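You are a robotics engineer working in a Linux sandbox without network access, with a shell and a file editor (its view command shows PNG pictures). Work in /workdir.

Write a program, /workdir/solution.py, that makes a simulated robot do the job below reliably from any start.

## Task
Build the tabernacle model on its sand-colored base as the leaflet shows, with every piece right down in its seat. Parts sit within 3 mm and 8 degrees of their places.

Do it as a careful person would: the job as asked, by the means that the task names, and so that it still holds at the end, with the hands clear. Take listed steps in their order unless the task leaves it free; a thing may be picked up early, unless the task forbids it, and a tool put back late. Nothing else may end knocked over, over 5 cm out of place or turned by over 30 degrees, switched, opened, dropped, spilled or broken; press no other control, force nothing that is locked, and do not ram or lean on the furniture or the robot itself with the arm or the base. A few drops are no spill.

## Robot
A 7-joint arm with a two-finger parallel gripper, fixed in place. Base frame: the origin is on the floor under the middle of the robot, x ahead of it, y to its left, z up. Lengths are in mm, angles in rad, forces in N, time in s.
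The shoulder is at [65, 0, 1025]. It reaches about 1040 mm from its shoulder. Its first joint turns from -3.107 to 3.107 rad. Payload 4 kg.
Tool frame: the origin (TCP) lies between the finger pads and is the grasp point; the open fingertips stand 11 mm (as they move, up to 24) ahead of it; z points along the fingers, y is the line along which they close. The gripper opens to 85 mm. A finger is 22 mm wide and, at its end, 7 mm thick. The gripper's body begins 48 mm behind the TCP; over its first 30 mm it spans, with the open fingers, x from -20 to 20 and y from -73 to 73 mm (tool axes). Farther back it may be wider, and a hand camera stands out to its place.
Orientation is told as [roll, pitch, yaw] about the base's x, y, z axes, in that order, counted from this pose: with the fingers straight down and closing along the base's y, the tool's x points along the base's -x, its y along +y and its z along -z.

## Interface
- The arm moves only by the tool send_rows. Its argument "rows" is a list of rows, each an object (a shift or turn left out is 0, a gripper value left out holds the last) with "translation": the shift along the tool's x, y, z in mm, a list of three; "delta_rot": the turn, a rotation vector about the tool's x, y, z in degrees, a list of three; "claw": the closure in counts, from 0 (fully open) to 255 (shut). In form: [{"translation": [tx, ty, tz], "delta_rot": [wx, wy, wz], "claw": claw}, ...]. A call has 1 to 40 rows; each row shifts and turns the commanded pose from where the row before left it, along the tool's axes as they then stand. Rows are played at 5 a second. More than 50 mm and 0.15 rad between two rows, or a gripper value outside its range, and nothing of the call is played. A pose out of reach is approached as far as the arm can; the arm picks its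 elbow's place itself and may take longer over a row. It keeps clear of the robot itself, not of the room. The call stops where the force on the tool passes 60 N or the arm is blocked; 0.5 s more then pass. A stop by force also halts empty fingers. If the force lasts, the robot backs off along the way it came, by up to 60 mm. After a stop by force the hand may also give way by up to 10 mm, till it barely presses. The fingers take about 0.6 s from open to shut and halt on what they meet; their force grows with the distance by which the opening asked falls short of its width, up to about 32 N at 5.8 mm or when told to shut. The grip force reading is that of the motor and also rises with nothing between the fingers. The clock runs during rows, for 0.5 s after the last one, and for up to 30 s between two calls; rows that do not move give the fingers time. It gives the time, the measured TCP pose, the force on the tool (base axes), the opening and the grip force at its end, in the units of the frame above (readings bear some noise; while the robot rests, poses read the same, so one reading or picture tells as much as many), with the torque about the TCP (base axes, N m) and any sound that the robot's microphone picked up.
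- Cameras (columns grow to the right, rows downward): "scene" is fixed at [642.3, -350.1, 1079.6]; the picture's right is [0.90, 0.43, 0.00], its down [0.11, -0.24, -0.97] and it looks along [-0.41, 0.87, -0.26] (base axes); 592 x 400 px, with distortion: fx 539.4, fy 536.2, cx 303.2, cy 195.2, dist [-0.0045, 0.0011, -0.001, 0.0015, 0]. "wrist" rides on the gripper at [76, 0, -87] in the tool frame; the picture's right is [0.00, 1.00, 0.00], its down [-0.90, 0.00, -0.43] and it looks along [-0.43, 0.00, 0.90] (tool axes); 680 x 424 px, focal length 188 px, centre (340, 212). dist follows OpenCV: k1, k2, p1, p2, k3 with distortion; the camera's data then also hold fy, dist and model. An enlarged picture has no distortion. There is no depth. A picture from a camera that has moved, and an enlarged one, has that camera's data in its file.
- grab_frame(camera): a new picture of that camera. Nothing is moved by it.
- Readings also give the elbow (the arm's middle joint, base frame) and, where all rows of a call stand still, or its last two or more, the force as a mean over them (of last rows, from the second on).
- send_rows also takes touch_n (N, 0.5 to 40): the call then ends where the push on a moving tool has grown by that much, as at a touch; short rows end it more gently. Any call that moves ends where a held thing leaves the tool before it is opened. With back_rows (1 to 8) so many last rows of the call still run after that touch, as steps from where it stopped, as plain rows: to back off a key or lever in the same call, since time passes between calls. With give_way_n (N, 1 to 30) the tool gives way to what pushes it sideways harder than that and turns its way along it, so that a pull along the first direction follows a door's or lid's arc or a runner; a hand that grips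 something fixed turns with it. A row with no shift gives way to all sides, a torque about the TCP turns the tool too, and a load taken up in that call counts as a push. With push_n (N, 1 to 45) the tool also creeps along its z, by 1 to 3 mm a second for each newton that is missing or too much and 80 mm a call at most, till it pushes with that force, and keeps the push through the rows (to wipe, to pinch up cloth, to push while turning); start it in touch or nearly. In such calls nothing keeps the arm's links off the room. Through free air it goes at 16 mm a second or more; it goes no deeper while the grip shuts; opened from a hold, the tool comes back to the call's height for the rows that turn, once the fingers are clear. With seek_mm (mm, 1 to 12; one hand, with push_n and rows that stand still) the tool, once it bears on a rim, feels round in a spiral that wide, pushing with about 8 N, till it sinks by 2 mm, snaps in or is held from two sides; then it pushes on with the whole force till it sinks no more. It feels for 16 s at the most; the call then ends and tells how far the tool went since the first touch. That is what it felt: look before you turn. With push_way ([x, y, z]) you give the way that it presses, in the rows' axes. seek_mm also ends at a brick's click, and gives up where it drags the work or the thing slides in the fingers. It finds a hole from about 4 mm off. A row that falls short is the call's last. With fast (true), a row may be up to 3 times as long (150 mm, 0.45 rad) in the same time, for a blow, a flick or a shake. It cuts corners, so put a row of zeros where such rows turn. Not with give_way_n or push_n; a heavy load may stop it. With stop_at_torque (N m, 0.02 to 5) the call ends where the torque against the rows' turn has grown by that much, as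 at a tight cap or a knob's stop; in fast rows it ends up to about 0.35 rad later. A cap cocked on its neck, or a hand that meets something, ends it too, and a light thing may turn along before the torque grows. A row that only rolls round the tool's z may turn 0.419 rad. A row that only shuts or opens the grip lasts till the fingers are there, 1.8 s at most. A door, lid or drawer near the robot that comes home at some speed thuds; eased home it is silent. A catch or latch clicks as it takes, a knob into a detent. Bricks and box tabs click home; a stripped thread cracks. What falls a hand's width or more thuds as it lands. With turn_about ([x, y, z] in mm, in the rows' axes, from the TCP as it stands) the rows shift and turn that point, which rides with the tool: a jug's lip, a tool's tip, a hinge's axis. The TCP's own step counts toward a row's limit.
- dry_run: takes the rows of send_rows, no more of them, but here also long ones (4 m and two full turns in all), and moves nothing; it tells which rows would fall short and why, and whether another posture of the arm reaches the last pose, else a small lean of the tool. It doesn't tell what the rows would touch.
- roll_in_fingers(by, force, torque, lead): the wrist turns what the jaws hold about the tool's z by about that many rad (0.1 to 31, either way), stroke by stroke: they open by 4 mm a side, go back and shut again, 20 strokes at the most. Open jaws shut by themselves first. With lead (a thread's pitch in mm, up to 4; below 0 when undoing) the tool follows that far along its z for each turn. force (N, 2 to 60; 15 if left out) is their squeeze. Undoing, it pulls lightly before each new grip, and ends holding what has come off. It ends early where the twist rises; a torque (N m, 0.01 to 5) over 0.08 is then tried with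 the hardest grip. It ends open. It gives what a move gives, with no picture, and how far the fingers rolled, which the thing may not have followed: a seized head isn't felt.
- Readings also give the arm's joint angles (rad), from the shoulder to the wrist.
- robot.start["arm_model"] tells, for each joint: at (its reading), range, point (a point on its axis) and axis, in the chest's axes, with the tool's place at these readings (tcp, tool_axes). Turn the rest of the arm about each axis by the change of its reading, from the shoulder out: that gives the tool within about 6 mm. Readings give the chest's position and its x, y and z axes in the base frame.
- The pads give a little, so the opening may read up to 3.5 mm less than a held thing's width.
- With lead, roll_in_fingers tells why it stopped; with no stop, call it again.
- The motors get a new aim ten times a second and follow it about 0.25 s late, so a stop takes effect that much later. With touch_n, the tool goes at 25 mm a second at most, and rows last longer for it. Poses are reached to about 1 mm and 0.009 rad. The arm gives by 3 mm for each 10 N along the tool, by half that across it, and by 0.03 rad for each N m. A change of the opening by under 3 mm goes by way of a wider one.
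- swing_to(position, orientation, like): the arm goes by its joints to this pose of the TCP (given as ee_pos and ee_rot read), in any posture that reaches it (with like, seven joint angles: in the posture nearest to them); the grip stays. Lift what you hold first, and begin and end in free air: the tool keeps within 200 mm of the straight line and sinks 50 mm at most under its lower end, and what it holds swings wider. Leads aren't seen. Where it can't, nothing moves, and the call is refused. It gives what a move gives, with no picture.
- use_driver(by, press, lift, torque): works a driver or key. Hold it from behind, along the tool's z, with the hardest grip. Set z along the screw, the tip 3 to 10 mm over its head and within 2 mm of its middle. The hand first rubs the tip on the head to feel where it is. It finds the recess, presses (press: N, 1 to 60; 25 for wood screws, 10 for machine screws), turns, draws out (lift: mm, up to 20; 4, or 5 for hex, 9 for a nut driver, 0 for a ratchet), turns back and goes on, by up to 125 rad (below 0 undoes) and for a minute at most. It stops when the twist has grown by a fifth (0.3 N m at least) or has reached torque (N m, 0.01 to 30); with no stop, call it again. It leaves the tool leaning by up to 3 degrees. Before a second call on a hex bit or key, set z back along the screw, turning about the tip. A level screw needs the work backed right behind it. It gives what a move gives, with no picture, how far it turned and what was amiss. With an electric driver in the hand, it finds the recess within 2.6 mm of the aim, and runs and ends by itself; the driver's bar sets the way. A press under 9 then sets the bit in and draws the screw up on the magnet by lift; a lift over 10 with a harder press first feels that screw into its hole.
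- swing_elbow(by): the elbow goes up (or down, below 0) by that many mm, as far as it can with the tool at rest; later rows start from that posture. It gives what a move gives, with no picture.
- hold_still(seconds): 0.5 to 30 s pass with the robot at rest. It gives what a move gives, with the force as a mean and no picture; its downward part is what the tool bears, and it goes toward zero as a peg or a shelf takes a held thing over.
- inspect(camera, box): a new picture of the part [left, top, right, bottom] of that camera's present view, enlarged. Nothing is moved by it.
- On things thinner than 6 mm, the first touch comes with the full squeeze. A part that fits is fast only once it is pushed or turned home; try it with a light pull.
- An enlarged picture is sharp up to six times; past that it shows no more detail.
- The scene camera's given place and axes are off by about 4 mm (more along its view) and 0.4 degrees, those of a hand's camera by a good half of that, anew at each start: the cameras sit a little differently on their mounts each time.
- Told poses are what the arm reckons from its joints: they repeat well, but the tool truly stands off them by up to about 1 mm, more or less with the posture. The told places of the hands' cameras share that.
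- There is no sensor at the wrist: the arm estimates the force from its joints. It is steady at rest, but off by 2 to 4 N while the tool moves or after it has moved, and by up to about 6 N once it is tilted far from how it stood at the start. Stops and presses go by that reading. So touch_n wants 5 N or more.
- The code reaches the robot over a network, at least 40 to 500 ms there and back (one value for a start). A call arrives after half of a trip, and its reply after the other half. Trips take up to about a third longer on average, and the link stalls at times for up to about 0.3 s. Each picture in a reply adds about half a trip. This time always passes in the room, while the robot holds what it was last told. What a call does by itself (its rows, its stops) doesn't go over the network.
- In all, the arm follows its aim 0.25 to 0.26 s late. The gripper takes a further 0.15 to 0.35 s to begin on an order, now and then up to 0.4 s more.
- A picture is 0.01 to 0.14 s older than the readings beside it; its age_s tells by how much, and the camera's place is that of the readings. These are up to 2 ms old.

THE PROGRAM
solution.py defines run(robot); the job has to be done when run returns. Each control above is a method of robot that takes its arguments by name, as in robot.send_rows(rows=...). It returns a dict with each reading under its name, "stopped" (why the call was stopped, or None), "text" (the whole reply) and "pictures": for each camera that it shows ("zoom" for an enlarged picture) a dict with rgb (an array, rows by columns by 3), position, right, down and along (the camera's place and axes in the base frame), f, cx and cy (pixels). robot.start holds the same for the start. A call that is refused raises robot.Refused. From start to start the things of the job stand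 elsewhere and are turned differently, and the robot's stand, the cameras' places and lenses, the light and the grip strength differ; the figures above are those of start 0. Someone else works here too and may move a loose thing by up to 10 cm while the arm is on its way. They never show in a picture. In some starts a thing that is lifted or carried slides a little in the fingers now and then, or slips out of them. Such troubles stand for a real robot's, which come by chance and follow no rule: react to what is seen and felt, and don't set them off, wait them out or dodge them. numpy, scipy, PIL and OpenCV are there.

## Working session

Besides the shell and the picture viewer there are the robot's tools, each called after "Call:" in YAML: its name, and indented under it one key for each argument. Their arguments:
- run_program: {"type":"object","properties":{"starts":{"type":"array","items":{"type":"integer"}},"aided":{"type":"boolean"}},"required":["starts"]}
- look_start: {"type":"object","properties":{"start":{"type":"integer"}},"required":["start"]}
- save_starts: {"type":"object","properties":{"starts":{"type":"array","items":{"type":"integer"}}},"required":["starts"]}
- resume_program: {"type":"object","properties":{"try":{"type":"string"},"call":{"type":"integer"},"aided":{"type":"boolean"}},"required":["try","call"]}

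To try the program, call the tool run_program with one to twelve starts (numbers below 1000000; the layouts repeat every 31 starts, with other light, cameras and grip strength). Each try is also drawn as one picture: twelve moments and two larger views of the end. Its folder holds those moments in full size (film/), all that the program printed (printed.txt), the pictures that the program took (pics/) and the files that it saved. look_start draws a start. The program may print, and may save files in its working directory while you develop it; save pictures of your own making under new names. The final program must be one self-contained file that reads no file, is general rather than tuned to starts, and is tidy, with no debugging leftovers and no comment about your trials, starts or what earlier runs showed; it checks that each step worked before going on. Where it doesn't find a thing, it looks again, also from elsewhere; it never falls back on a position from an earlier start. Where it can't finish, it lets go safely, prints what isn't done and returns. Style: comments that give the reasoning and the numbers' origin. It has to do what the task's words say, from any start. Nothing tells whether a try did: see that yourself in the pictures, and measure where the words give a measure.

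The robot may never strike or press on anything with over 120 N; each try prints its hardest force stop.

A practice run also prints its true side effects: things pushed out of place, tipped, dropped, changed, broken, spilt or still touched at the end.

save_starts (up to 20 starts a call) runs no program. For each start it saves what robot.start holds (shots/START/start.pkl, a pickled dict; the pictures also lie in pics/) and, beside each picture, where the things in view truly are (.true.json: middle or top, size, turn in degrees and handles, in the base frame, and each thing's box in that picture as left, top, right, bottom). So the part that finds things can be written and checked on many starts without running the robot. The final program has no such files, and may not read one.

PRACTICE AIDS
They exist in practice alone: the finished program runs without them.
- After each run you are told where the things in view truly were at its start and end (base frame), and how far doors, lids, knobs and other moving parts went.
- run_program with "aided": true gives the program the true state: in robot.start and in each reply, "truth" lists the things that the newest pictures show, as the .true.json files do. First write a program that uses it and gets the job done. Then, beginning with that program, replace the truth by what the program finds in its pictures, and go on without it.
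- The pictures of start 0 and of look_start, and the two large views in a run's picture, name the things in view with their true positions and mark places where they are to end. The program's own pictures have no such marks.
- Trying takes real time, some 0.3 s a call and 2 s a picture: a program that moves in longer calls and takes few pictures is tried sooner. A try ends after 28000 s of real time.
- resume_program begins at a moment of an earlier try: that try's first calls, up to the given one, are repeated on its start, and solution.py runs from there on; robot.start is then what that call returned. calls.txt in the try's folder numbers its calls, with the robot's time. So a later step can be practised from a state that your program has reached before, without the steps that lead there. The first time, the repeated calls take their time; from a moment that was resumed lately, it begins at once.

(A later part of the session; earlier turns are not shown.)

```bash
cd /workdir/dev; cat /tmp/rg.txt | cut -c1-120; python3 ins.py 017
```

```text
ark chest 462 holds t0.8 72 stages [([0.0, 0.0, -1.0], 36), ([0.0, 0.0, 1.0], 36), ([0.0, -1.0, 0.2], 7), ([-0.8, 0.0, 0
   cost 31.6 w34 slants 45 33 up [-0.  0. -1.] [ 0.    0.98 -0.2 ] gcost 1.5 t14
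   cost 17.5 w34 slants 57 45 up [ 0.    0.98 -0.2 ] [0. 0. 1.] gcost 1.0 t7
   direct
ark cover 318 holds t0.2 72 stages [([0.0, 0.0, -1.0], 32), ([0.0, -1.0, 0.0], 19), ([-0.4, 0.0, 0.9], 13), ([-1.0, 0.0,
   cost 26.8 w34 slants 0 0 up [0. 1. 0.] [0. 1. 0.] gcost 1.0 t7
   cost 20.8 w34 slants 45 45 up [0. 1. 0.] [0. 0. 1.] gcost 1.0 t8
   direct
lampstand 410 holds t0.7 56 stages [([0.0, -1.0, 0.1], 52), ([0.0, 0.0, -1.0], 19), ([-1.0, 0.0, -0.2], 16), ([0.0, 0.0,
   cost 21.0 w39.5 slants 36 60 up [ 0.   -0.99 -0.11] [0. 0. 1.] gcost 3.0 t4
   direct
bread table 308 holds t0.3 56 stages [([0.0, -1.0, 0.0], 60), ([-1.0, 0.0, 0.0], 28), ([0.0, 0.0, -1.0], 26), ([0.0, 0.0
   cost 28.3 w30 slants 0 0 up [0. 1. 0.] [0. 1. 0.] gcost 1.0 t8
   cost 17.3 w30 slants 45 45 up [0. 1. 0.] [0. 0. 1.] gcost 3.0 t8
   direct
incense altar 154 holds t0.1 36 stages [([-1.0, 0.0, 0.0], 45), ([0.0, 0.0, -1.0], 24), ([0.0, 0.0, 1.0], 17)]
   cost 20.2 w16 slants 30 60 up [1. 0. 0.] [0. 0. 1.] gcost 1.5 t6
   direct
pillar 154 holds t0.3 18 stages [([0.0, 0.0, -1.0], 12), ([1.0, 0.0, 0.0], 8)]
   cost 16.9 w12 slants 45 45 up [1. 0. 0.] [0. 0. 1.] gcost 3.0 t4
   direct
veil 245 holds t0.3 56 stages [([0.0, -1.0, -0.1], 69), ([0.0, 0.0, 1.0], 17), ([-1.0, 0.0, -0.3], 9), ([0.0, 0.0, -1.0]
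   cost 21.4 w74 slants 26 60 up [0.   1.   0.08] [0. 0. 1.] gcost 1.5 t5
   direct
bronze altar 154 holds t0.1 36 stages [([0.0, 0.0, -1.0], 50), ([0.0, 0.0, 1.0], 42), ([-1.0, 0.0, -0.0], 39)]
   cost 23.7 w38 slants 45 45 up [ 0.  0. -1.] [1. 0. 0.] gcost 0.0 t9
   cost 12.7 w38 slants 45 45 up [1. 0. 0.] [0. 0. 1.] gcost 1.0 t8
   direct
laver foot 154 holds t0.1 34 stages [([0.0, 0.0, -1.0], 39), ([0.0, 0.0, 1.0], 27), ([1.0, 0.0, 0.0], 8)]
   none t7
laver basin 154 holds t0.1 50 stages [([0.0, 0.0, 1.0], 58), ([0.0, 0.0, -1.0], 19), ([0.8, 0.0, -0.6], 6), ([1.0, 0.0, 
   cost 36.8 w30 slants 60 30 up [-0.  0. -1.] [-1.  0.  0.] gcost 3.0 t17
   cost 12.7 w30 slants 45 45 up [1. 0. 0.] [0. 0. 1.] gcost 1.0 t10
   direct
short wall 419 holds t0.2 56 stages [([0.0, -1.0, 0.0], 85), ([0.0, 0.0, 1.0], 5), ([0.0, 0.0, -1.0], 5), ([-1.0, 0.0, 0
   cost 18.3 w78 slants 45 45 up [ 0. -1.  0.] [0. 0. 1.] gcost 3.0 t2
   direct
long wall 762 holds t0.5 56 stages [([0.0, -1.0, 0.0], 85), ([0.0, 0.0, 1.0], 5), ([0.0, 0.0, -1.0], 5), ([-1.0, 0.0, 0.
   cost 32.8 w74.5 slants 45 45 up [0. 1. 0.] [1. 0. 0.] gcost 3.0 t5
   cost 14.8 w6.7 slants 45 45 up [1. 0. 0.] [0. 0. 1.] gcost 0.7 t5
   direct
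017_start7 19 pillar@131 t10 <-0,2,r0> | wall@337 t10 s-7 l3.2 T(0.2 -0.0 7.1) S(0.3 -0.0 0.2)

017_start9 22 lampstand@95 T(-0.6 0.3 8.2) S(-0.6 0.3 0.3) | pillar@181 <-0,2,r-0> | veil@243 <-0,7,r-0> | bronze@284 <-0,5,r1> | wall@402 T(0.1 -0.5 7.8) S(0.3 -0.1 -0.1) | wall@427 s-7 <2,4,r1> | wall@468 s7 <-1,4,r-2>

017_start11 20 chest@35 T(-0.3 0.0 7.6) S(-0.5 -0.1 0.1) | pillar@161 <-0,2,r-0> | pillar@202 <0,2,r0> | wall@390 t10 T(0.5 -0.6 6.2) S(0.0 0.1 -0.9) | wall@435 t30 BAD[0.09 -3.26 0.87] BAD[0.1 -3.47 1.28]
```

```bash
cd /workdir && ls && ls dev src && wc -l src/* && cp -r src dev/src_v3 && cat dev/tail.py
```

```text
__pycache__
dev
pics
runs
shots
solution.py
src
start0
dev:
basefit.py
build.sh
cal.pkl
e2.py
e3.py
e4.py
e5.py
e6.py
e7.py
endstate.py
geo.py
ins.py
lg.sh
lib0.py
load.py
mont.py
ov.py
replay.py
src_v2
state.py
sub.py
t_base.py
t_cal.py
t_hand.py
t_held.py
t_plan.py
t_prof.py
t_rec.py
t_regrasp.py
t_route.py
t_wall.py
tail.py

src:
a_geometry.py
b_kit.py
c_vision.py
d_arm.py
e_plan.py
f_job.py
   231 src/a_geometry.py
   185 src/b_kit.py
   608 src/c_vision.py
   190 src/d_arm.py
   308 src/e_plan.py
   586 src/f_job.py
  2108 total

# ---- development harness (not part of the final program)
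import time as _time, pickle as _pickle, traceback as _tb, builtins as _bi, os as _os
np.set_printoptions(suppress=True, precision=2, linewidth=200)
DROPS = None; DROP_SEED = 0
_LOG = open('log.txt', 'w'); _CALLS = []; _T0 = _time.time(); _B = [None]
def _log(*a):
    _bi.print('[%d]' % len(_CALLS), *a, file=_LOG, flush=True)
def print(*a):
    _bi.print(('[%d] ' % len(_CALLS) + ' '.join(map(str, a)))[:100]); _log('PRINT', *a)
def _six(T): return np.r_[T[:3, 3], np.degrees(cv2.Rodrigues(T[:3, :3].copy())[0].ravel())]
class _Rec:
    def __init__(s, r): s._r = r; s.start = r.start; s.Refused = r.Refused
    def __getattr__(s, name):
        f = getattr(s._r, name)
        def g(**kw):
            t = _time.time()
            try: out = f(**kw)
            except s.Refused as e:
                _log('REFUSED', name, e); raise
            rec = {k: v for k, v in out.items() if k != 'pictures'}
            rec['pictures'] = {c: {k: v for k, v in p.items() if k != 'rgb'} for c, p in (out.get('pictures') or {}).items()}
            _CALLS.append((name, kw, rec)); _pickle.dump(_CALLS[-1], _CF); _CF.flush()
            if name != 'inspect':
                _log('   ', name, len(kw.get('rows', [])), {k: v for k, v in kw.items() if k != 'rows'}, out.get('ee_pos'), 'F', out.get('force'), 'w', out.get('gripper_width'), 'q7', out.get('joint angles', [0])[-1], out.get('stopped') or '', *[l for l in out.get('text', '').split('\n') if 'sound' in l.lower() or 'hear' in l.lower()])
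            _truth(out)
            return out
        return g
_TR = {}
def _truth(out):
    tr = out.get('truth')
    if not tr: return
    if isinstance(tr, dict): tr = tr.get('things', tr)
    for t in tr:
        c = np.array(t['centre']); old = _TR.setdefault(t['name'], [])
        if not any(norm(c - o[0]) < 2.5 and abs(t['tilt'] - o[1]) < 3 for o in old):
            _log('  TRUE', t['name'], c, t['yaw'], 'tilt', t['tilt']); old.append((c, t['tilt']))
def _name(shape):
    for k in {s.kind for s in leaflet_order_0}:
        if shape in (k.shape, k.seated, k.laid_out): return k.name
    return 'base' if shape is BASE else '?'
leaflet_order_0 = leaflet_order()
_CF = open('calls.seq', 'wb'); _OF = open('over.seq', 'wb')
def _over(view, shape, T, tag, others=()):
    if not _SAVE: return
    p = view.patch(apply(T, shape.middle), shape.radius + 10, 9); k = min(3., 400 / max(p.rgb.shape[:2]))
    im = cv2.resize(p.rgb.clip(0, 255).astype(np.uint8), None, fx=k, fy=k, interpolation=cv2.INTER_CUBIC)
    for u in (p.pixels(apply(T, p.edges(shape, T, others)[0])) + .5) * k - .5: cv2.circle(im, (int(round(u[0])), int(round(u[1]))), 0, (255, 0, 0), -1)
    t = '%d %s' % (len(_CALLS), tag); cv2.putText(im, t, (3, 14), 0, .45, (0, 0, 0), 3); cv2.putText(im, t, (3, 14), 0, .45, (255, 255, 255), 1)
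    _pickle.dump((len(_CALLS), tag, cv2.imencode('.jpg', im[..., ::-1])[1]), _OF); _OF.flush()
_SAVE = True
def _wrap(name, after, owner=None):
    f = getattr(owner, name) if owner else globals()[name]
    def g(*a, **k):
        t = _time.process_time(); out = f(*a, **k); after(out, _time.process_time() - t, *a, **k); return out
    setattr(owner, name, g) if owner else globals().__setitem__(name, g)
def _a_match(o, t, view, shape, seeds, reach, others=(), *a, **k):
    if o[0] > .3:
        _log('  match', _name(shape), '%.2f' % o[0], _six(o[1]), 'moved', (o[1] - seeds[0])[:2, 3], 't%.1f' % t); _over(view, shape, o[1], 'match %s %.2f' % (_name(shape), o[0]), others)
_wrap('match', _a_match)
def _a_held(o, t, views, shape, grip, others=(), *a, **k):
    d = o.pose @ inverse(grip)
    _log('  held', _name(shape), '%.2f' % o.support, o.count, 'dfoot', apply(o.pose, FOOT_POINT) - apply(grip, FOOT_POINT), 'drot', _six(d)[3:], 'nv', len(views), 't%.1f' % t)
    for v in views: _over(v, shape, views[0].tool @ o.pose, 'held %s %.2f' % (_name(shape), o.support), others)
_wrap('fit_held', _a_held)
_wrap('fit_base', lambda o, t, view, T, *a, **k: _log('  base', '%.2f' % o.support, o.count, _six(inverse(T) @ o.pose), 't%.1f' % t))
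_wrap('calibrate', lambda o, t, s, lens: _log('CAL', _six(lens.mount), _six(o[0]), o[1], lens.cast, lens.brightness))
_wrap('misfit', lambda o, t, T, goal: _log('  misfit', np.array(o), (inverse(goal) @ T)[:3, 3]))
def _a_plan(o, t, kind, *a, **k):
    if _IN[0]: return
    if o is None: return _log('PLAN', kind.name, None, 't%.1f' % t)
    g = o.grip; tl = inverse(g.piece); le = [np.degrees(norm(turn_between(g.tool_for(T), within_reach(g.tool_for(T), g.pivot)))) for T in (o.start, o.goal)]
    _log('PLAN', kind.name, 'cost %.1f w%g tilt %.0f slide %.0f lean %.1f/%.1f t%.1f rt%.0f' % (o.cost, g.width, 180 - tilt_of(tl), g.centre[0], *le, t, _time.time() - _T0), o.start[:3, 3])
    if o.staging: _log('  STAGE slants %.0f %.0f' % tuple(180 - tilt_of(g.tool_for(T)) for T in (o.start, o.goal)), 'up', o.start[2, :3], o.goal[2, :3], 'centre', g.centre, 'to', o.goal[:3, 3])
_wrap('plan_transfer', _a_plan)
_IN = [False]; _pr = plan_regrasp
def plan_regrasp(*a):
    _IN[0] = True
    try: return _pr(*a)
    finally: _IN[0] = False
_wrap('plan_regrasp', _a_plan)
_wrap('register', lambda o, t, v, b: _log('SCENE', _six(v.lens.mount), v.lens.cast, v.lens.brightness, o))
def _a_any(o, t, views, kind, spot, z, others):
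    _log('ANYHOW', kind.name, '%.2f' % o[0], 'mid', apply(o[1], kind.shape.middle), 'up', o[1][2, :3], 'spot', spot, 't%.1f' % t)
    _pickle.dump((len(_CALLS), kind.name, spot, z, [(_name(s), s in [k.kind.shape for k in leaflet_order_0], T) for s, T in others]), _AF); _AF.flush()
    for v in views: _over(v, o[2], o[1], 'any %s %.2f' % (kind.name, o[0]), others)
_AF = open('any.seq', 'wb'); _wrap('fit_anyhow', _a_any)
def _a_route(o, t, start, end, grip, shape, around):
    p = np.array([apply(T, grip.pivot) for T in o]); h = p[:, 2] - around.table.z - 5
    _log('ROUTE', len(o), 'h', h[::max(1, len(h) // 10)].round().astype(int), 'end %.0f' % h[-1], 't%.1f' % t)
    r = Relief(around, p[0], 0); im = cv2.applyColorMap((r.heights * 2.5).clip(0, 255).astype(np.uint8), cv2.COLORMAP_VIRIDIS)
    g = r.origin + r.cell * np.moveaxis(np.indices(r.heights.shape), 0, -1); im[around.table.inset(g) < 0] = 30
    for q in p: cv2.circle(im, tuple(int(x) for x in ((q[:2] - r.origin) / r.cell)[::-1]), 1, (0, 0, 255), -1)
    c = ((around.things[0][1][:2, 3] - r.origin) / r.cell).astype(int).clip(150, 350)
    _pickle.dump((len(_CALLS), 'route', cv2.imencode('.png', im[c[0] - 150:c[0] + 150, c[1] - 150:c[1] + 150])[1]), _OF); _OF.flush()
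_wrap('low_route', _a_route)
_wrap('wiggle', lambda o, t, a: _log('WIGGLE'), Arm)
# injected drops: DROPS = chance per seat that its first carry is cut short by opening the fingers
_done = set(); _carry = Builder.carry; _rng = [None]
def _carry_drop(b, place, offset):
    seat = next(s for s in b.seats if s not in b.seated and s not in _done_fail)
    if _rng[0] is None: _rng[0] = np.random.default_rng(int(abs(b.base[0, 3] * 1000)) + DROP_SEED)
    first = seat not in _done; _done.add(seat)
    if not first or _rng[0].random() > DROPS(seat.kind): return _carry(b, place, offset)
    arm = b.arm; route = low_route(arm.tool, shifted(b.grip.tool_for(place), offset), b.grip, b.held.shape, b.surroundings())
    k = int(_rng[0].integers(1, len(route) - 1)); rows, last = [], arm.tool
    for target in [route[0], *route[:k + 2]]:
        for T in path(last, target, arm.pivot, 20): rows += rows_between(last, T); last = T
    rows[max(0, len(rows) - 4)]['claw'] = claw(arm.width + 8)
    rows = rows[:-30], rows[-30:]
    _log('INJECT', seat.kind.name, k, len(route))
    for r in rows:
        if r: arm.send(r)
    arm.reach(shifted(arm.tool, Z * 30), step=15); arm.set_opening(0); arm.reach(shifted(arm.tool, -Z * 0.1))
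    raise Trouble('injected drop')
_done_fail = set(); _fill = Builder.fill
def _fill_on(b, seat):
    try: _fill(b, seat)
    except Trouble as e:
        print('GAVE UP', seat.kind.name); raise
if DROPS: Builder.carry = _carry_drop
def _a_seen(o, t, b, seat, view):
    _log('CHECK', seat.kind.name, o[1], '%.2f' % o[0].support, o[0].count, 't%.1f' % t); _over(view, seat.kind.seated, b.base @ o[0].pose, 'check %s %s %.2f' % (seat.kind.name, o[1], o[0].support), b.pieces(but=seat))
_wrap('see_seated', _a_seen, Builder)
_wrap('add', lambda o, t, b, p: _log('FOUND', p.kind.name, p.pose[:3, 3], np.degrees(heading(p.pose)).round(1)), Builder)
_wrap('__init__', lambda o, t, b, r: _B.__setitem__(0, b), Builder)
_run = run
def run(robot):
    try:
        _run(_Rec(robot))
    except BaseException:
        _log(_tb.format_exc()); _bi.print(_tb.format_exc()[-400:])
    finally:
        _bi.print('seated', len(_B[0].seated), 'calls', len(_CALLS), 'real %.0f cpu %.0f' % (_time.time() - _T0, _time.process_time()))
```

```bash
cd /workdir && cat src/f_job.py
```

```text
# -------------------------------------------------------------------------------------------------------- the job

TABLE_GUESS = 740.0     # a table's height, to start the search; the true one is measured on the base
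HIGH = 115              # of the travelling hand over the table: 15 over the tallest thing, a long wall on its end
LOOK_FROM = 55          # back from the grip pose; from here the fingers don't hide the piece
HOVER = 5               # of a piece over its seat's mouth, for the last look
FOUND = 0.5             # least rating of a match
WIDTH_TOLERANCE = 2.6   # between the opening read and the piece's width; the pads give a little
MOVES = 14              # for each seat, counting those that fail and those that only turn a piece over
RACK_PITCH = 42         # of the slots for veil, screen and walls
WALL_RACK = Shape(None, [box(120, 304, (0, 16), spacing=3)])
PILLAR_RACK = Shape(None, [box(180, 46, (0, 16), spacing=3)])
BASIN_BLOCK = Shape(None, [lathe([(52, 0), (52, 12)])])
# What to look for in a wide picture, in this order: the cue, its height over the table, and what it may be.
CUES = [('purple', 55, [VEIL]), ('blue', 55, [SCREEN]), ('water', 26, [BASIN]), ('island', 15, FURNITURE),
        ('copper', 22, [BRONZE, FOOT, BASIN]),
        ('gold', 22, [CHEST, COVER, LAMPSTAND, TABLE, INCENSE, PILLAR, SHORT_WALL, LONG_WALL])]


@dataclass(eq=False)
class Piece:
    kind: Kind
    pose: np.ndarray
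    shape: Shape            # what shows of it
    astray: bool = False    # it has left its place in the layout
    studied: bool = False   # its pose comes from several sides

    @property
    def middle(self):
        return apply(self.pose, self.shape.middle)


def corners(shape, T, margin=0.0):
    return apply(T, list(itertools.product(*zip(shape.low - margin, shape.high + margin))))


def misfit(T, goal):
    """How a piece at T is off its goal: sideways and upwards in mm, and its tilt in degrees."""
    off = inverse(goal) @ T
    return norm(apply(off, FOOT_POINT)[:2]), off[2, 3], tilt_of(off)


def sits_right(kind, T, goal):
    """The task allows 3 mm; a tilt of 3 degrees takes a wall's or a pillar's middle 2 mm aside."""
    aside, up, tilt = misfit(T, goal)
    turn = np.degrees(norm(turn_between(T, kind.nearest_likeness(goal, T))))
    return aside < 2.2 and abs(up) < 3 and turn < 7 and tilt < (3 if kind.shape.high[2] > 60 else 6)


class Builder:
    def __init__(self, robot):
        self.arm = Arm(robot)
        self.seats = leaflet_order()
        self.base = None
        self.table = None
        self.side_view = False      # whether the fixed camera shows the base well enough to measure with
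        self.loose = []             # the pieces found and not yet seated
        self.seated = {}            # seat -> its piece's measured pose in the base's frame
        self.holders = {}           # shape of a rack -> its pose
        self.held = None            # the kind of piece in the fingers
        self.grip = None            # how it sits in them
        self.last_seen = None       # where a piece was before it went missing
        self.stance = None          # the tool pose that the hand was last sent to grip or leave at
        self.failed = []

    # What is known

    @property
    def table_z(self):
        return self.base[2, 3] - BASE_HEIGHT

    def riders(self, but=None):
        return [(seat.kind.seated, T) for seat, T in self.seated.items() if seat is not but]

    def built(self, but=None):
        return [(shape, self.base @ T) for shape, T in self.riders(but)]

    def lying_about(self, but=None):
        return [(p.shape, p.pose) for p in self.loose if p is not but]

    def pieces(self, but=None):
        return self.built(but) + self.lying_about(but)

    def things(self, but=None):
        return [(BASE, self.base), *self.holders.items(), *self.pieces(but)]

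    def surroundings(self, but=None):
        return Surroundings(self.things(but), self.table, self.failed)

    def missing(self, kind):
        """Whether a piece of this kind is still to be seated and isn't located."""
        return sum(s.kind is kind and s not in self.seated for s in self.seats) > sum(p.kind is kind for p in self.loose)

    def goal(self, seat, base=None):
        """Where a piece is to end; one that rests on others follows them, as they have some play in their seats."""
        play = np.mean([self.seated[s][:3, 3] - s.place for s in seat.on], axis=0) * (1, 1, 0) if seat.on else 0 * X
        return (self.base if base is None else base) @ shifted(seat.pose, play.clip(-0.6, 0.6))

    # Getting about with the empty hand

    def raised(self, T):
        """The tool pose, raised so that the hand passes over everything on the table."""
        return shifted(T, Z * max(0, self.table_z + HIGH - lowest(hand_at(T, 0))))

    def travel(self, target, **options):
        start, end = self.raised(self.arm.tool), self.raised(target)
        dip = max(self.raised(T)[2, 3] - T[2, 3] for T in path(start, end, self.arm.pivot, 40))
        self.arm.move(shifted(start, Z * dip), shifted(end, Z * dip), target, settle=2, **options)

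    def go_to_view(self, target):
        """Goes to a pose high over the table. The fingers open wide, out of the picture."""
        arm = self.arm
        if self.base is not None:
            target = self.raised(target)
            if self.raised(arm.tool)[2, 3] > arm.tool[2, 3] + 3:
                arm.move(self.raised(arm.tool), settle=1)
        if not arm.reach(target, opening=85):
            arm.swing(target)
            arm.move(target, opening=85)

    def from_aside(self, points):
        """The fixed camera's view, in a list. It looks from low down, so it tells the heights that the hand's can't."""
        return [self.arm.look(points, 5, 'scene')] if self.side_view else []

    # Finding the base, and the cameras' true places

    def base_guesses(self):
        """Places to look for the base: where the fixed camera suggests it, then all round in front of the robot."""
        view = self.arm.look(camera='scene')
        learn_cast(view, view.lens)
        for _, T in spot_base(view, TABLE_GUESS)[:1]:
            if 300 < norm(T[:2, 3] - SHOULDER[:2]) < 900:
                yield T[:3, 3]
        for angle in rad([45, 0, 85, -45, -85]):
            yield np.array([SHOULDER[0] + 550 * np.cos(angle), 550 * np.sin(angle), TABLE_GUESS + BASE_HEIGHT])

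    def sight_base(self, guess):
        """Looks for the base from above a place; gives the view and the base's Fit in it, or None."""
        for _ in range(2):
            self.go_to_view(viewpoint(guess, 380))
            wide = self.arm.look()
            learn_cast(wide, wide.lens)
            spots = spot_base(wide, guess[2] - BASE_HEIGHT, self.holders.items())
            if not spots or spots[0][0] < (0.4 if self.seated else 0.7):
                return None
            T = spots[0][1]
            view = self.arm.look(corners(BASE, T, 15), 4)
            fit = max((fit_base(view, T @ pose(turn=Z * turn), 14, (10, 10, 20, 1, 1, 4), self.riders())
                       for turn in (0, np.pi)), key=lambda fit: fit.support)
            if fit.support > (0.45 if self.seated else 0.6) and fit.count > 100:    # the pieces shade its rims
                return view, fit
            guess = np.r_[T[:2, 3], guess[2]]
        return None

    def find_base(self):
        first = next(filter(None, map(self.sight_base, self.base_guesses())), None)
        if first is None:
            raise Trouble("the base isn't in sight")
        self.base = first[1].pose
        sightings = [(first[0], self.base)]
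        # Opposite yaws tell the camera's offset across the tool, different tilts its offset along it.
        for around, tilt in ((90, 22), (90, -12), (270, -12), (270, 22)):
            self.go_to_view(viewpoint(self.base[:3, 3], 270, around, tilt))
            view = self.arm.look(corners(BASE, self.base), 3)
            fit = fit_base(view, self.base, 16, (10, 10, 10, 1.5, 1.5, 3))
            if fit.support > 0.6:
                sightings.append((view, fit.pose))
        self.base, disagreement = calibrate(sightings, self.arm.lenses['wrist'])
        if len(sightings) < 4 or disagreement > 2:
            raise Trouble("the views of the base don't agree")
        self.side_view = register(self.arm.look(corners(BASE, self.base, 20), 4, 'scene'), self.base)

    def note_base(self, T):
        self.base = pose((*T[:2, 3], self.base[2, 3]), Z * heading(T))

    def see_base(self, view, others=()):
        """The base's pose in a close view. A piece seen with it then shares the errors of the arm's reckoning.

        The base lies loose, and a piece on its way in may push it by some mm.
        """
        hiding = self.riders(), [*self.lying_about(), *others]
        fit = fit_base(view, self.base, 0, (1.5, 1.5, 0.7, 0.15, 0.15, 0.5), *hiding)
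        if fit.support < 0.7:
            pushed = fit_base(view, self.base, 9, (2, 2, 0.7, 0.15, 0.15, 1), *hiding)
            fit = pushed if pushed.support > fit.support + 0.04 else fit
        if fit.support < 0.35 or fit.count < 40:
            raise Trouble("the base isn't where it was")
        self.note_base(fit.pose)
        return fit.pose

    def relocate_base(self):
        """Looks at the whole base where it was; if it isn't plainly there, seeks it afresh."""
        self.go_to_view(viewpoint(self.base[:3, 3], 380))
        fit = fit_base(self.arm.look(corners(BASE, self.base, 15), 4), self.base, 14, (3, 3, 0.7, 0.15, 0.15, 2),
                       self.riders(), self.lying_about())
        sighting = self.sight_base(self.base[:3, 3]) if fit.support < 0.6 else None
        if sighting and sighting[1].support > fit.support + 0.05:
            fit = sighting[1]
        if fit.support < 0.35:
            raise Trouble("the base isn't in sight")
        self.note_base(fit.pose)

    # Finding the pieces

    def identify(self, view, spot, kinds):
        """The upright piece that best explains a spot, or None."""
        rated = []
        for kind in kinds:
            floor = self.table_z + kind.rest
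            place = (*view.at_height(view.pixels(spot), floor + kind.laid_out.middle[2])[:2], floor)
            reach = 14 + 0.45 * kind.laid_out.radius
            rated.append((*match(view, kind.laid_out, upright_poses(kind, place), reach, self.pieces()), kind))
        score, T, kind = max(rated, key=lambda r: r[0])
        return Piece(kind, T, kind.laid_out) if score > FOUND else None

    def add(self, piece):
        """Notes a piece of the layout, and its holder.

        Veil and screen give the line of their rack, in which the walls follow at the same pitch.
        """
        self.loose.append(piece)
        curtains = [p.pose for kind in (VEIL, SCREEN) for p in self.loose if p.kind is kind]
        pillars = np.array([p.pose[:3, 3] for p in self.loose if p.kind is PILLAR])
        if piece.kind in (VEIL, SCREEN) and len(curtains) == 2:
            pitch = curtains[1][:3, 3] - curtains[0][:3, 3]
            if abs(norm(pitch) - RACK_PITCH) < 4:
                way = unit(sum(T[:3, 1] * np.sign(T[:3, 1] @ pitch) for T in curtains) + unit(pitch))
                slots = [pose(curtains[1][:3, 3] + way * RACK_PITCH * i, Z * np.arctan2(-way[0], way[1]))
                         for i in range(1, 6)]
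                self.loose = [p for p in self.loose if p.kind not in (SHORT_WALL, LONG_WALL)]
                self.loose += [Piece(kind, T, kind.laid_out) for kind, T in zip([SHORT_WALL] + [LONG_WALL] * 4, slots)]
                self.holders[WALL_RACK] = shifted(slots[1], -Z * LONG_WALL.rest)
        elif piece.kind is PILLAR and len(pillars) == 4:
            way = np.linalg.svd(pillars - pillars.mean(axis=0))[2][0]
            self.holders[PILLAR_RACK] = pose(pillars.mean(axis=0) - Z * PILLAR.rest, Z * np.arctan2(way[1], way[0]))
        elif piece.kind is BASIN:
            self.holders[BASIN_BLOCK] = pose(piece.pose[:3, 3] - Z * BASIN.rest)

    def overviews(self, *first):
        """Wide pictures of the table from one side after another, each with the place that it is aimed at."""
        round_base = [(0, -50, 180), (220, -30, 150), (-220, -30, 210), (0, 70, 270), (0, -130, 90)]
        for place, around in [*[(p, 180) for p in first], *[(apply(self.base, (x, y, 0)), a) for x, y, a in round_base]]:
            place = np.array([*place[:2], self.table_z])
            self.go_to_view(viewpoint(place, 400, around))
            yield self.arm.look(), place

    def survey(self):
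        """Locates the pieces as they are laid out, and maps the table."""
        wides = []
        for wide, centre in self.overviews():
            wides.append(wide)
            close = None
            for cue, height, kinds in CUES:
                spots = find_spots(wide, cue, self.table_z + height, self.pieces())
                for spot in sorted(spots, key=lambda spot: norm(spot - centre))[:20]:
                    sought = list(filter(self.missing, kinds))
                    u, v = np.round(wide.pixels(spot)).astype(int)
                    if sought and norm(spot - centre) < 480 and not grown(wide.draw(self.pieces()), 2)[v, u]:
                        region = spot + np.array(list(both(55, 55, 25)))
                        if close is None or not close.shows(close.pixels(region)).all():
                            close = self.arm.look(region, 4)
                        piece = self.identify(close, spot, sought)
                        if piece:
                            self.add(piece)
            if not any(self.missing(seat.kind) for seat in self.seats):
                break
        self.table = map_table(wides[0], self.things(), self.table_z)

    def study(self, spot, kind):
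        """Looks at a spot from three sides and with the fixed camera; gives the piece of this kind there, or None."""
        region = spot + np.array(list(both(*[kind.shape.radius + 25] * 2, 35)))
        views = []
        for around, tilt in ((90, -15), (180, 25), (270, -15)):
            self.go_to_view(viewpoint(spot, 240, around, tilt))
            views.append(self.arm.look(region, 4))
        score, T, shape = fit_anyhow(views + self.from_aside(region), kind, spot, self.table_z, self.pieces())
        return Piece(kind, T, shape, astray=True, studied=True) if score > FOUND else None

    def seek(self, kind):
        """Seeks a piece that fell, was moved or was overlooked, starting from where one was last seen."""
        near, tried = self.base[:3, 3] if self.last_seen is None else self.last_seen, []
        for wide, _ in self.overviews(near):
            self.loose = [p for p in self.loose if not is_gone(wide, p.shape, p.pose, self.pieces(but=p))]
            spots = [spot for spot in find_spots(wide, kind.shape.colour, self.table_z + 15, self.pieces())
                     if self.table.inset(spot) > -20 and norm((spot - SHOULDER)[:2]) < 850]
            for _ in range(3):
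                spots = [spot for spot in spots if all(norm(spot - other) > 30 for other in tried)]
< truncated lines 290-293 >
...                if piece:
                        self.loose.append(piece)
                        self.table = replace(map_table(wide, self.things(), self.table_z), rim=self.table.rim)
                        return

    def measure(self, piece):
        """Measures a piece afresh from close by; tells whether it is still there."""
        view, others = self.arm.look(corners(piece.shape, piece.pose, 16), 5), self.pieces(but=piece)
        yaws = (0, -5, 5, -12, 12) if piece.kind.turns or tilt_of(piece.pose) > 1 else (0,)
        score, T = match(view, piece.shape, [turned_about(piece.middle, Z * rad(yaw)) @ piece.pose for yaw in yaws],
                         15, others)
        studied, piece.studied = piece.studied, False
        if score > FOUND + 0.08:
            piece.pose = piece.kind.nearest_likeness(T, piece.pose)
            return True
        return studied and not is_gone(view, piece.shape, piece.pose, others)       # it may only glare from here

    # Moving one piece

    def choose(self, seat):
        """A piece for the seat and the plan for its next move. One that is astray comes first, then the nearest."""
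        goal = self.goal(seat)
        pieces = sorted((p for p in self.loose if p.kind is seat.kind),
                        key=lambda p: (not p.astray, norm(p.pose[:2, 3] - SHOULDER[:2])))
        astray = [p for p in pieces if p.astray]
        for planner, some in ((plan_transfer, astray), (plan_regrasp, astray),
                              (plan_transfer, pieces[len(astray):]), (plan_regrasp, pieces[len(astray):])):
            for piece in some:
                plan = planner(seat.kind, piece.pose, goal, self.surroundings(but=piece))
                if plan:
                    return piece, plan
        self.loose = [p for p in self.loose if p not in astray]     # to be sought and measured anew
        raise Trouble('there is no way to grip it' if pieces else "it isn't in sight")

    def hold(self, kind, grip):
        self.held, self.grip = kind, grip
        self.arm.pivot = grip.pivot if kind else Z * fingertips(self.arm.width)

    def take(self, piece, plan):
        arm, grip = self.arm, plan.grip
        piece.pose, self.stance, self.last_seen = plan.start, grip.stance(plan.start), piece.middle
        opening = grip.opening(piece.pose, PLAY_TO_TAKE)
        arm.pivot = Z * fingertips(grip.width)
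        self.travel(grip.stance(piece.pose, LOOK_FROM), opening=opening)
        if not self.measure(piece):
            self.loose.remove(piece)
            raise Trouble("it isn't where it was")
        stance = grip.stance(piece.pose)
        if self.surroundings(but=piece).room(hand_at(stance, opening)) < 0:
            raise Trouble('there is no room for the hand where it stands now')
        # The fingertips come forward as they shut, and have to stay off the table.
        stance = shifted(stance, Z * max(0, self.table_z + 0.2 - lowest(hand_at(stance, grip.width))))
        arm.move(grip.stance(piece.pose, LOOK_FROM - 8), settle=1)
        arm.move(stance, step=5, touch_n=TOUCH)
        if norm((arm.tool - stance)[:3, 3]) > 1:
            arm.move(stance)
        arm.set_opening(0)
        if abs(arm.width - grip.width) > WIDTH_TOLERANCE:
            raise Trouble(f'the fingers closed to {arm.width} mm instead of {grip.width}')
        self.loose.remove(piece)
        # The pads square the piece up and centre it between them; along them it stays where it stood.
        along_pads = (apply(inverse(arm.tool) @ piece.pose, grip.centre) - apply(grip.piece, grip.centre)) * (1, 0, 1)
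        self.hold(piece.kind, replace(grip, piece=shifted(grip.piece, along_pads)))
        arm.move(shifted(arm.tool, Z * 14), step=6, settle=1, touch_n=20)       # gently, out of its rack

    def easiest(self, places, play):
        """Of (pose, cost) pairs, the pose to which the held piece is most easily brought, or None."""
        around, best = self.surroundings(), (np.inf, None)
        for place, cost in places:
            for T in self.held.likenesses(place):
                turn = cost + 0.25 * abs(turning(self.arm.tool, self.grip.tool_for(T), self.grip.pivot)[1])
                total = turn + stance_cost(self.held, self.grip, T, play, around, best[0] - turn)
                if total < best[0]:
                    best = total, T
        return best[1]

    def carry(self, place, offset):
        self.stance, end = self.grip.stance(place), shifted(self.grip.tool_for(place), offset)
        route = low_route(self.arm.tool, end, self.grip, self.held.shape, self.surroundings())
        self.arm.move(route[0], *route, step=20, halts=False)

    def see_grip(self, shape):
        """Measures how the piece sits in the fingers; gives the hand camera's view."""
        if abs(self.arm.width - self.grip.width) > WIDTH_TOLERANCE:
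            raise Trouble('it slipped in the fingers')
        region = corners(self.held.shape, self.arm.tool @ self.grip.piece, 22)
        views = [self.arm.look(region, 3), *self.from_aside(region)]
        fit = fit_held(views, shape, self.grip.piece, self.pieces())
        if fit.support < 0.5 and self.side_view:        # something may stand in the fixed camera's way
            alone = fit_held(views[:1], shape, self.grip.piece, self.pieces())
            fit = alone if alone.support > fit.support + 0.15 else fit
        if fit.support < 0.35:
            raise Trouble("it can't be made out in the fingers")
        self.hold(self.held, replace(self.grip, piece=fit.pose))
        return views[0]

    def see_held(self, seat):
        """Looks at the piece in the fingers and the base together. Gives the piece's pose and its goal's, as seen."""
        kind = self.held
        sunk = (self.arm.tool @ self.grip.piece)[2, 3] < self.goal(seat)[2, 3] + kind.plunge - 1
        view = self.see_grip(kind.seated if sunk else kind.shape)
        piece = view.tool @ self.grip.piece
        return piece, kind.nearest_likeness(self.goal(seat, self.see_base(view, [(kind.shape, piece)])), piece)

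    def correction(self, piece, goal, rise):
        """The tool pose that brings the piece, seen at `piece`, to this height over its goal."""
        return shifted(goal, Z * rise) @ inverse(piece) @ self.arm.tool

    def way_in(self, seat):
        """The level direction in which a piece over its seat gains most room from its neighbours; zero if it has none."""
        over = shifted(self.goal(seat), Z * (seat.kind.plunge + HOVER))

        def room(way):
            return sum(gap([(seat.kind.shape, shifted(over, way * by))], self.built()) for by in (3, 7, 12)) - norm(way)

        return max((self.base[:3, :3] @ (x, y, 0) for x in (0, -1, 1) for y in (0, -1, 1)), key=room)

    def approach(self, seat):
        """Brings the held piece to just over its seat, from the side where there is room."""
        arm, way, hover = self.arm, self.way_in(seat), seat.kind.plunge + HOVER
        goal = self.easiest([(self.goal(seat), 0)], PLAY_TO_LEAVE)
        if goal is None:
            raise Trouble('the grip leaves no room at the seat')
        self.carry(goal, 12 * way + Z * (hover + 9))
        over = shifted(self.correction(*self.see_held(seat), hover), 2 * way)
        arm.move(shifted(over, Z * max(0, arm.tool[2, 3] - over[2, 3])), step=5, settle=1)
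        arm.move(over, step=5, touch_n=TOUCH)

    def insert(self, seat):
        """Aims the piece by sight and lowers it into its seat. Gives its pose and its goal's, as seen at the end."""
        arm, plunge = self.arm, seat.kind.plunge
        for _ in range(3):
            piece, goal = self.see_held(seat)
            over, home = (self.correction(piece, goal, rise) for rise in (plunge + 3, -2))
            arm.move(over, step=3, settle=2)
            arm.reach(home, step=2, touch_n=TOUCH)
            piece, goal = self.see_held(seat)
            aside, up, _ = misfit(piece, goal)
            if aside < 4 and 2 <= up < plunge + 2:
                arm.wiggle()
                arm.reach(shifted(arm.tool, -Z * (up + 1)), step=2, touch_n=TOUCH)
                piece, goal = self.see_held(seat)
                aside, up, _ = misfit(piece, goal)
            if aside < 2.5 and up < 2:
                return piece, goal
            arm.move(shifted(arm.tool, Z * max(2, plunge + HOVER - up)), step=4)
        raise Trouble("it won't go down into its seat")

    def let_go(self, piece, goal):
        """Opens and draws back. A wall that went in leaning would stay so; the loosened fingers set it upright."""
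        arm, width, closing_line = self.arm, self.grip.width, self.arm.tool[:3, 1]
        lean = apply(goal - piece, self.grip.centre) @ closing_line
        self.last_seen = apply(piece, self.held.shape.middle)
        self.hold(None, None)
        if abs(lean) > 1:
            arm.set_opening(width + 4)
            arm.reach(shifted(arm.tool, closing_line * np.clip(lean, -7, 7)), step=2)
        arm.set_opening(width + 2 * PLAY_TO_LEAVE)
        arm.move(shifted(arm.tool, Z * 25), shifted(arm.tool, Z * LOOK_FROM), step=12)

    def set_down(self, place=None):
        """Sets the held piece down on the table: at a given place, or else where that is easiest, upright if it can be."""
        arm, kind = self.arm, self.held
        here = arm.tool @ self.grip.piece
        if place is None:
            stages = stages_for(kind, apply(here, kind.shape.middle), self.surroundings())
            place = self.easiest([(T, cost + tilt_of(T)) for T, cost in stages], PLAY_TO_TAKE)
        if place is None:
            raise Trouble('there is no place to set it down')
        self.carry(place, Z * CLEARANCE)
        with contextlib.suppress(Trouble):      # if it can't be made out, the touch still finds the table
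            self.see_grip(kind.shape)
        down = self.grip.stance(place)
        arm.move(shifted(down, Z * max(8, arm.tool[2, 3] - down[2, 3])), step=5, settle=1)
        arm.reach(shifted(down, -Z * 3), step=2, touch_n=TOUCH)
        self.loose.append(Piece(kind, place, kind.shape, astray=True))
        self.let_go(place, place)

    def see_seated(self, seat, view):
        """Measures the piece in a seat. Gives its Fit, in the base's frame, and whether it is right down in the seat."""
        shape = seat.kind.seated
        base = self.see_base(view, [(shape, self.goal(seat))])
        fit = fit_seated(view, shape, self.goal(seat, base), self.pieces(but=seat))
        right = fit.support > 0.35 and sits_right(seat.kind, fit.pose, self.goal(seat, base))
        return replace(fit, pose=inverse(base) @ fit.pose), right

    def advance(self, seat):
        """One move towards filling the seat."""
        piece, plan = self.choose(seat)
        self.take(piece, plan)
        if plan.staging:
            self.set_down(plan.goal)
            return
        self.approach(seat)
        self.let_go(*self.insert(seat))
        fit, right = self.see_seated(seat, self.arm.look(corners(seat.kind.seated, self.goal(seat), 30), 3.5))
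        if not right:
            raise Trouble("it doesn't seem to sit right after the release")
        self.seated[seat] = fit.pose

    def free_hand(self):
        """Sets down what the hand holds, opens it and lifts it clear."""
        arm = self.arm
        if self.held and arm.width > 2:
            arm.reach(shifted(arm.tool, Z * 14), step=5, settle=1)
            self.set_down()
        if self.held:
            self.last_seen = apply(arm.tool @ self.grip.piece, self.held.shape.middle)
            self.hold(None, None)
        arm.set_opening(arm.width + 2 * PLAY_TO_LEAVE)
        arm.reach(self.raised(arm.tool), step=10)

    def take_stock(self, seat):
        """Seeks the seat's piece if it is missing. It may turn out to be in the seat."""
        if self.missing(seat.kind):
            self.seek(seat.kind)
        for piece in self.loose:
            if piece.kind is seat.kind and sits_right(seat.kind, piece.pose, self.goal(seat)):
                self.loose.remove(piece)
                self.seated[seat] = inverse(self.base) @ piece.pose
                return

    def fill(self, seat):
        troubled, self.failed = False, []
        for _ in range(MOVES):
            try:
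                if troubled:
                    self.free_hand()
                    self.relocate_base()
                troubled, self.stance = False, None
                self.take_stock(seat)
                if seat not in self.seated:
                    self.advance(seat)
                if seat in self.seated:
                    return
            except Trouble as trouble:
                print(f'{seat.kind.name}: {trouble}')
                troubled = True
                self.failed += [] if self.stance is None else [self.stance]
        raise Trouble(f'the {seat.kind.name} could not be seated')

    # The whole

    def review(self):
        """Looks over the finished model from up to four sides. Gives the seats whose pieces look wrong from them all.

        A piece that carries another is mostly hidden by it, and is right if that one is.
        """
        doubtful = [seat for seat in self.seats if not any(seat in other.on for other in self.seats)]
        for around, tilt in ((180, 0), (90, 10), (270, 10), (180, 25)):
            if doubtful:
                self.go_to_view(viewpoint(apply(self.base, (-20, 0, 30)), 260, around, tilt))
                view = self.arm.look(corners(BASE, shifted(self.base, Z * 40)), 3)
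                with contextlib.suppress(Trouble):
                    doubtful = [seat for seat in doubtful if not self.see_seated(seat, view)[1]]
        return doubtful

    def build(self):
        for attempt in range(3):
            try:
                self.find_base()
                self.survey()
                break
            except Trouble:
                if attempt == 2:
                    raise
        for seat in self.seats:
            self.fill(seat)
        for seat in self.review():
            del self.seated[seat]
            self.last_seen = apply(self.goal(seat), seat.kind.shape.middle)
            self.fill(seat)

    def withdraw(self):
        """Ends with the hand empty and clear. What can't be carried to a free place is lowered where it is."""
        if self.table is None:
            return
        with contextlib.suppress(Trouble):
            self.free_hand()
        if self.held:
            self.arm.reach(shifted(self.arm.tool, Z * (self.table_z - self.arm.tool[2, 3])), step=4, touch_n=TOUCH)
            self.hold(None, None)
            self.free_hand()


def run(robot):
    builder = Builder(robot)
    try:
        builder.build()
    except Trouble as trouble:
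        undone = ', '.join(seat.kind.name for seat in builder.seats if seat not in builder.seated)
        print(f'Stopped: {trouble}. Not done: {undone}')
    with contextlib.suppress(Trouble):
        builder.withdraw()
```

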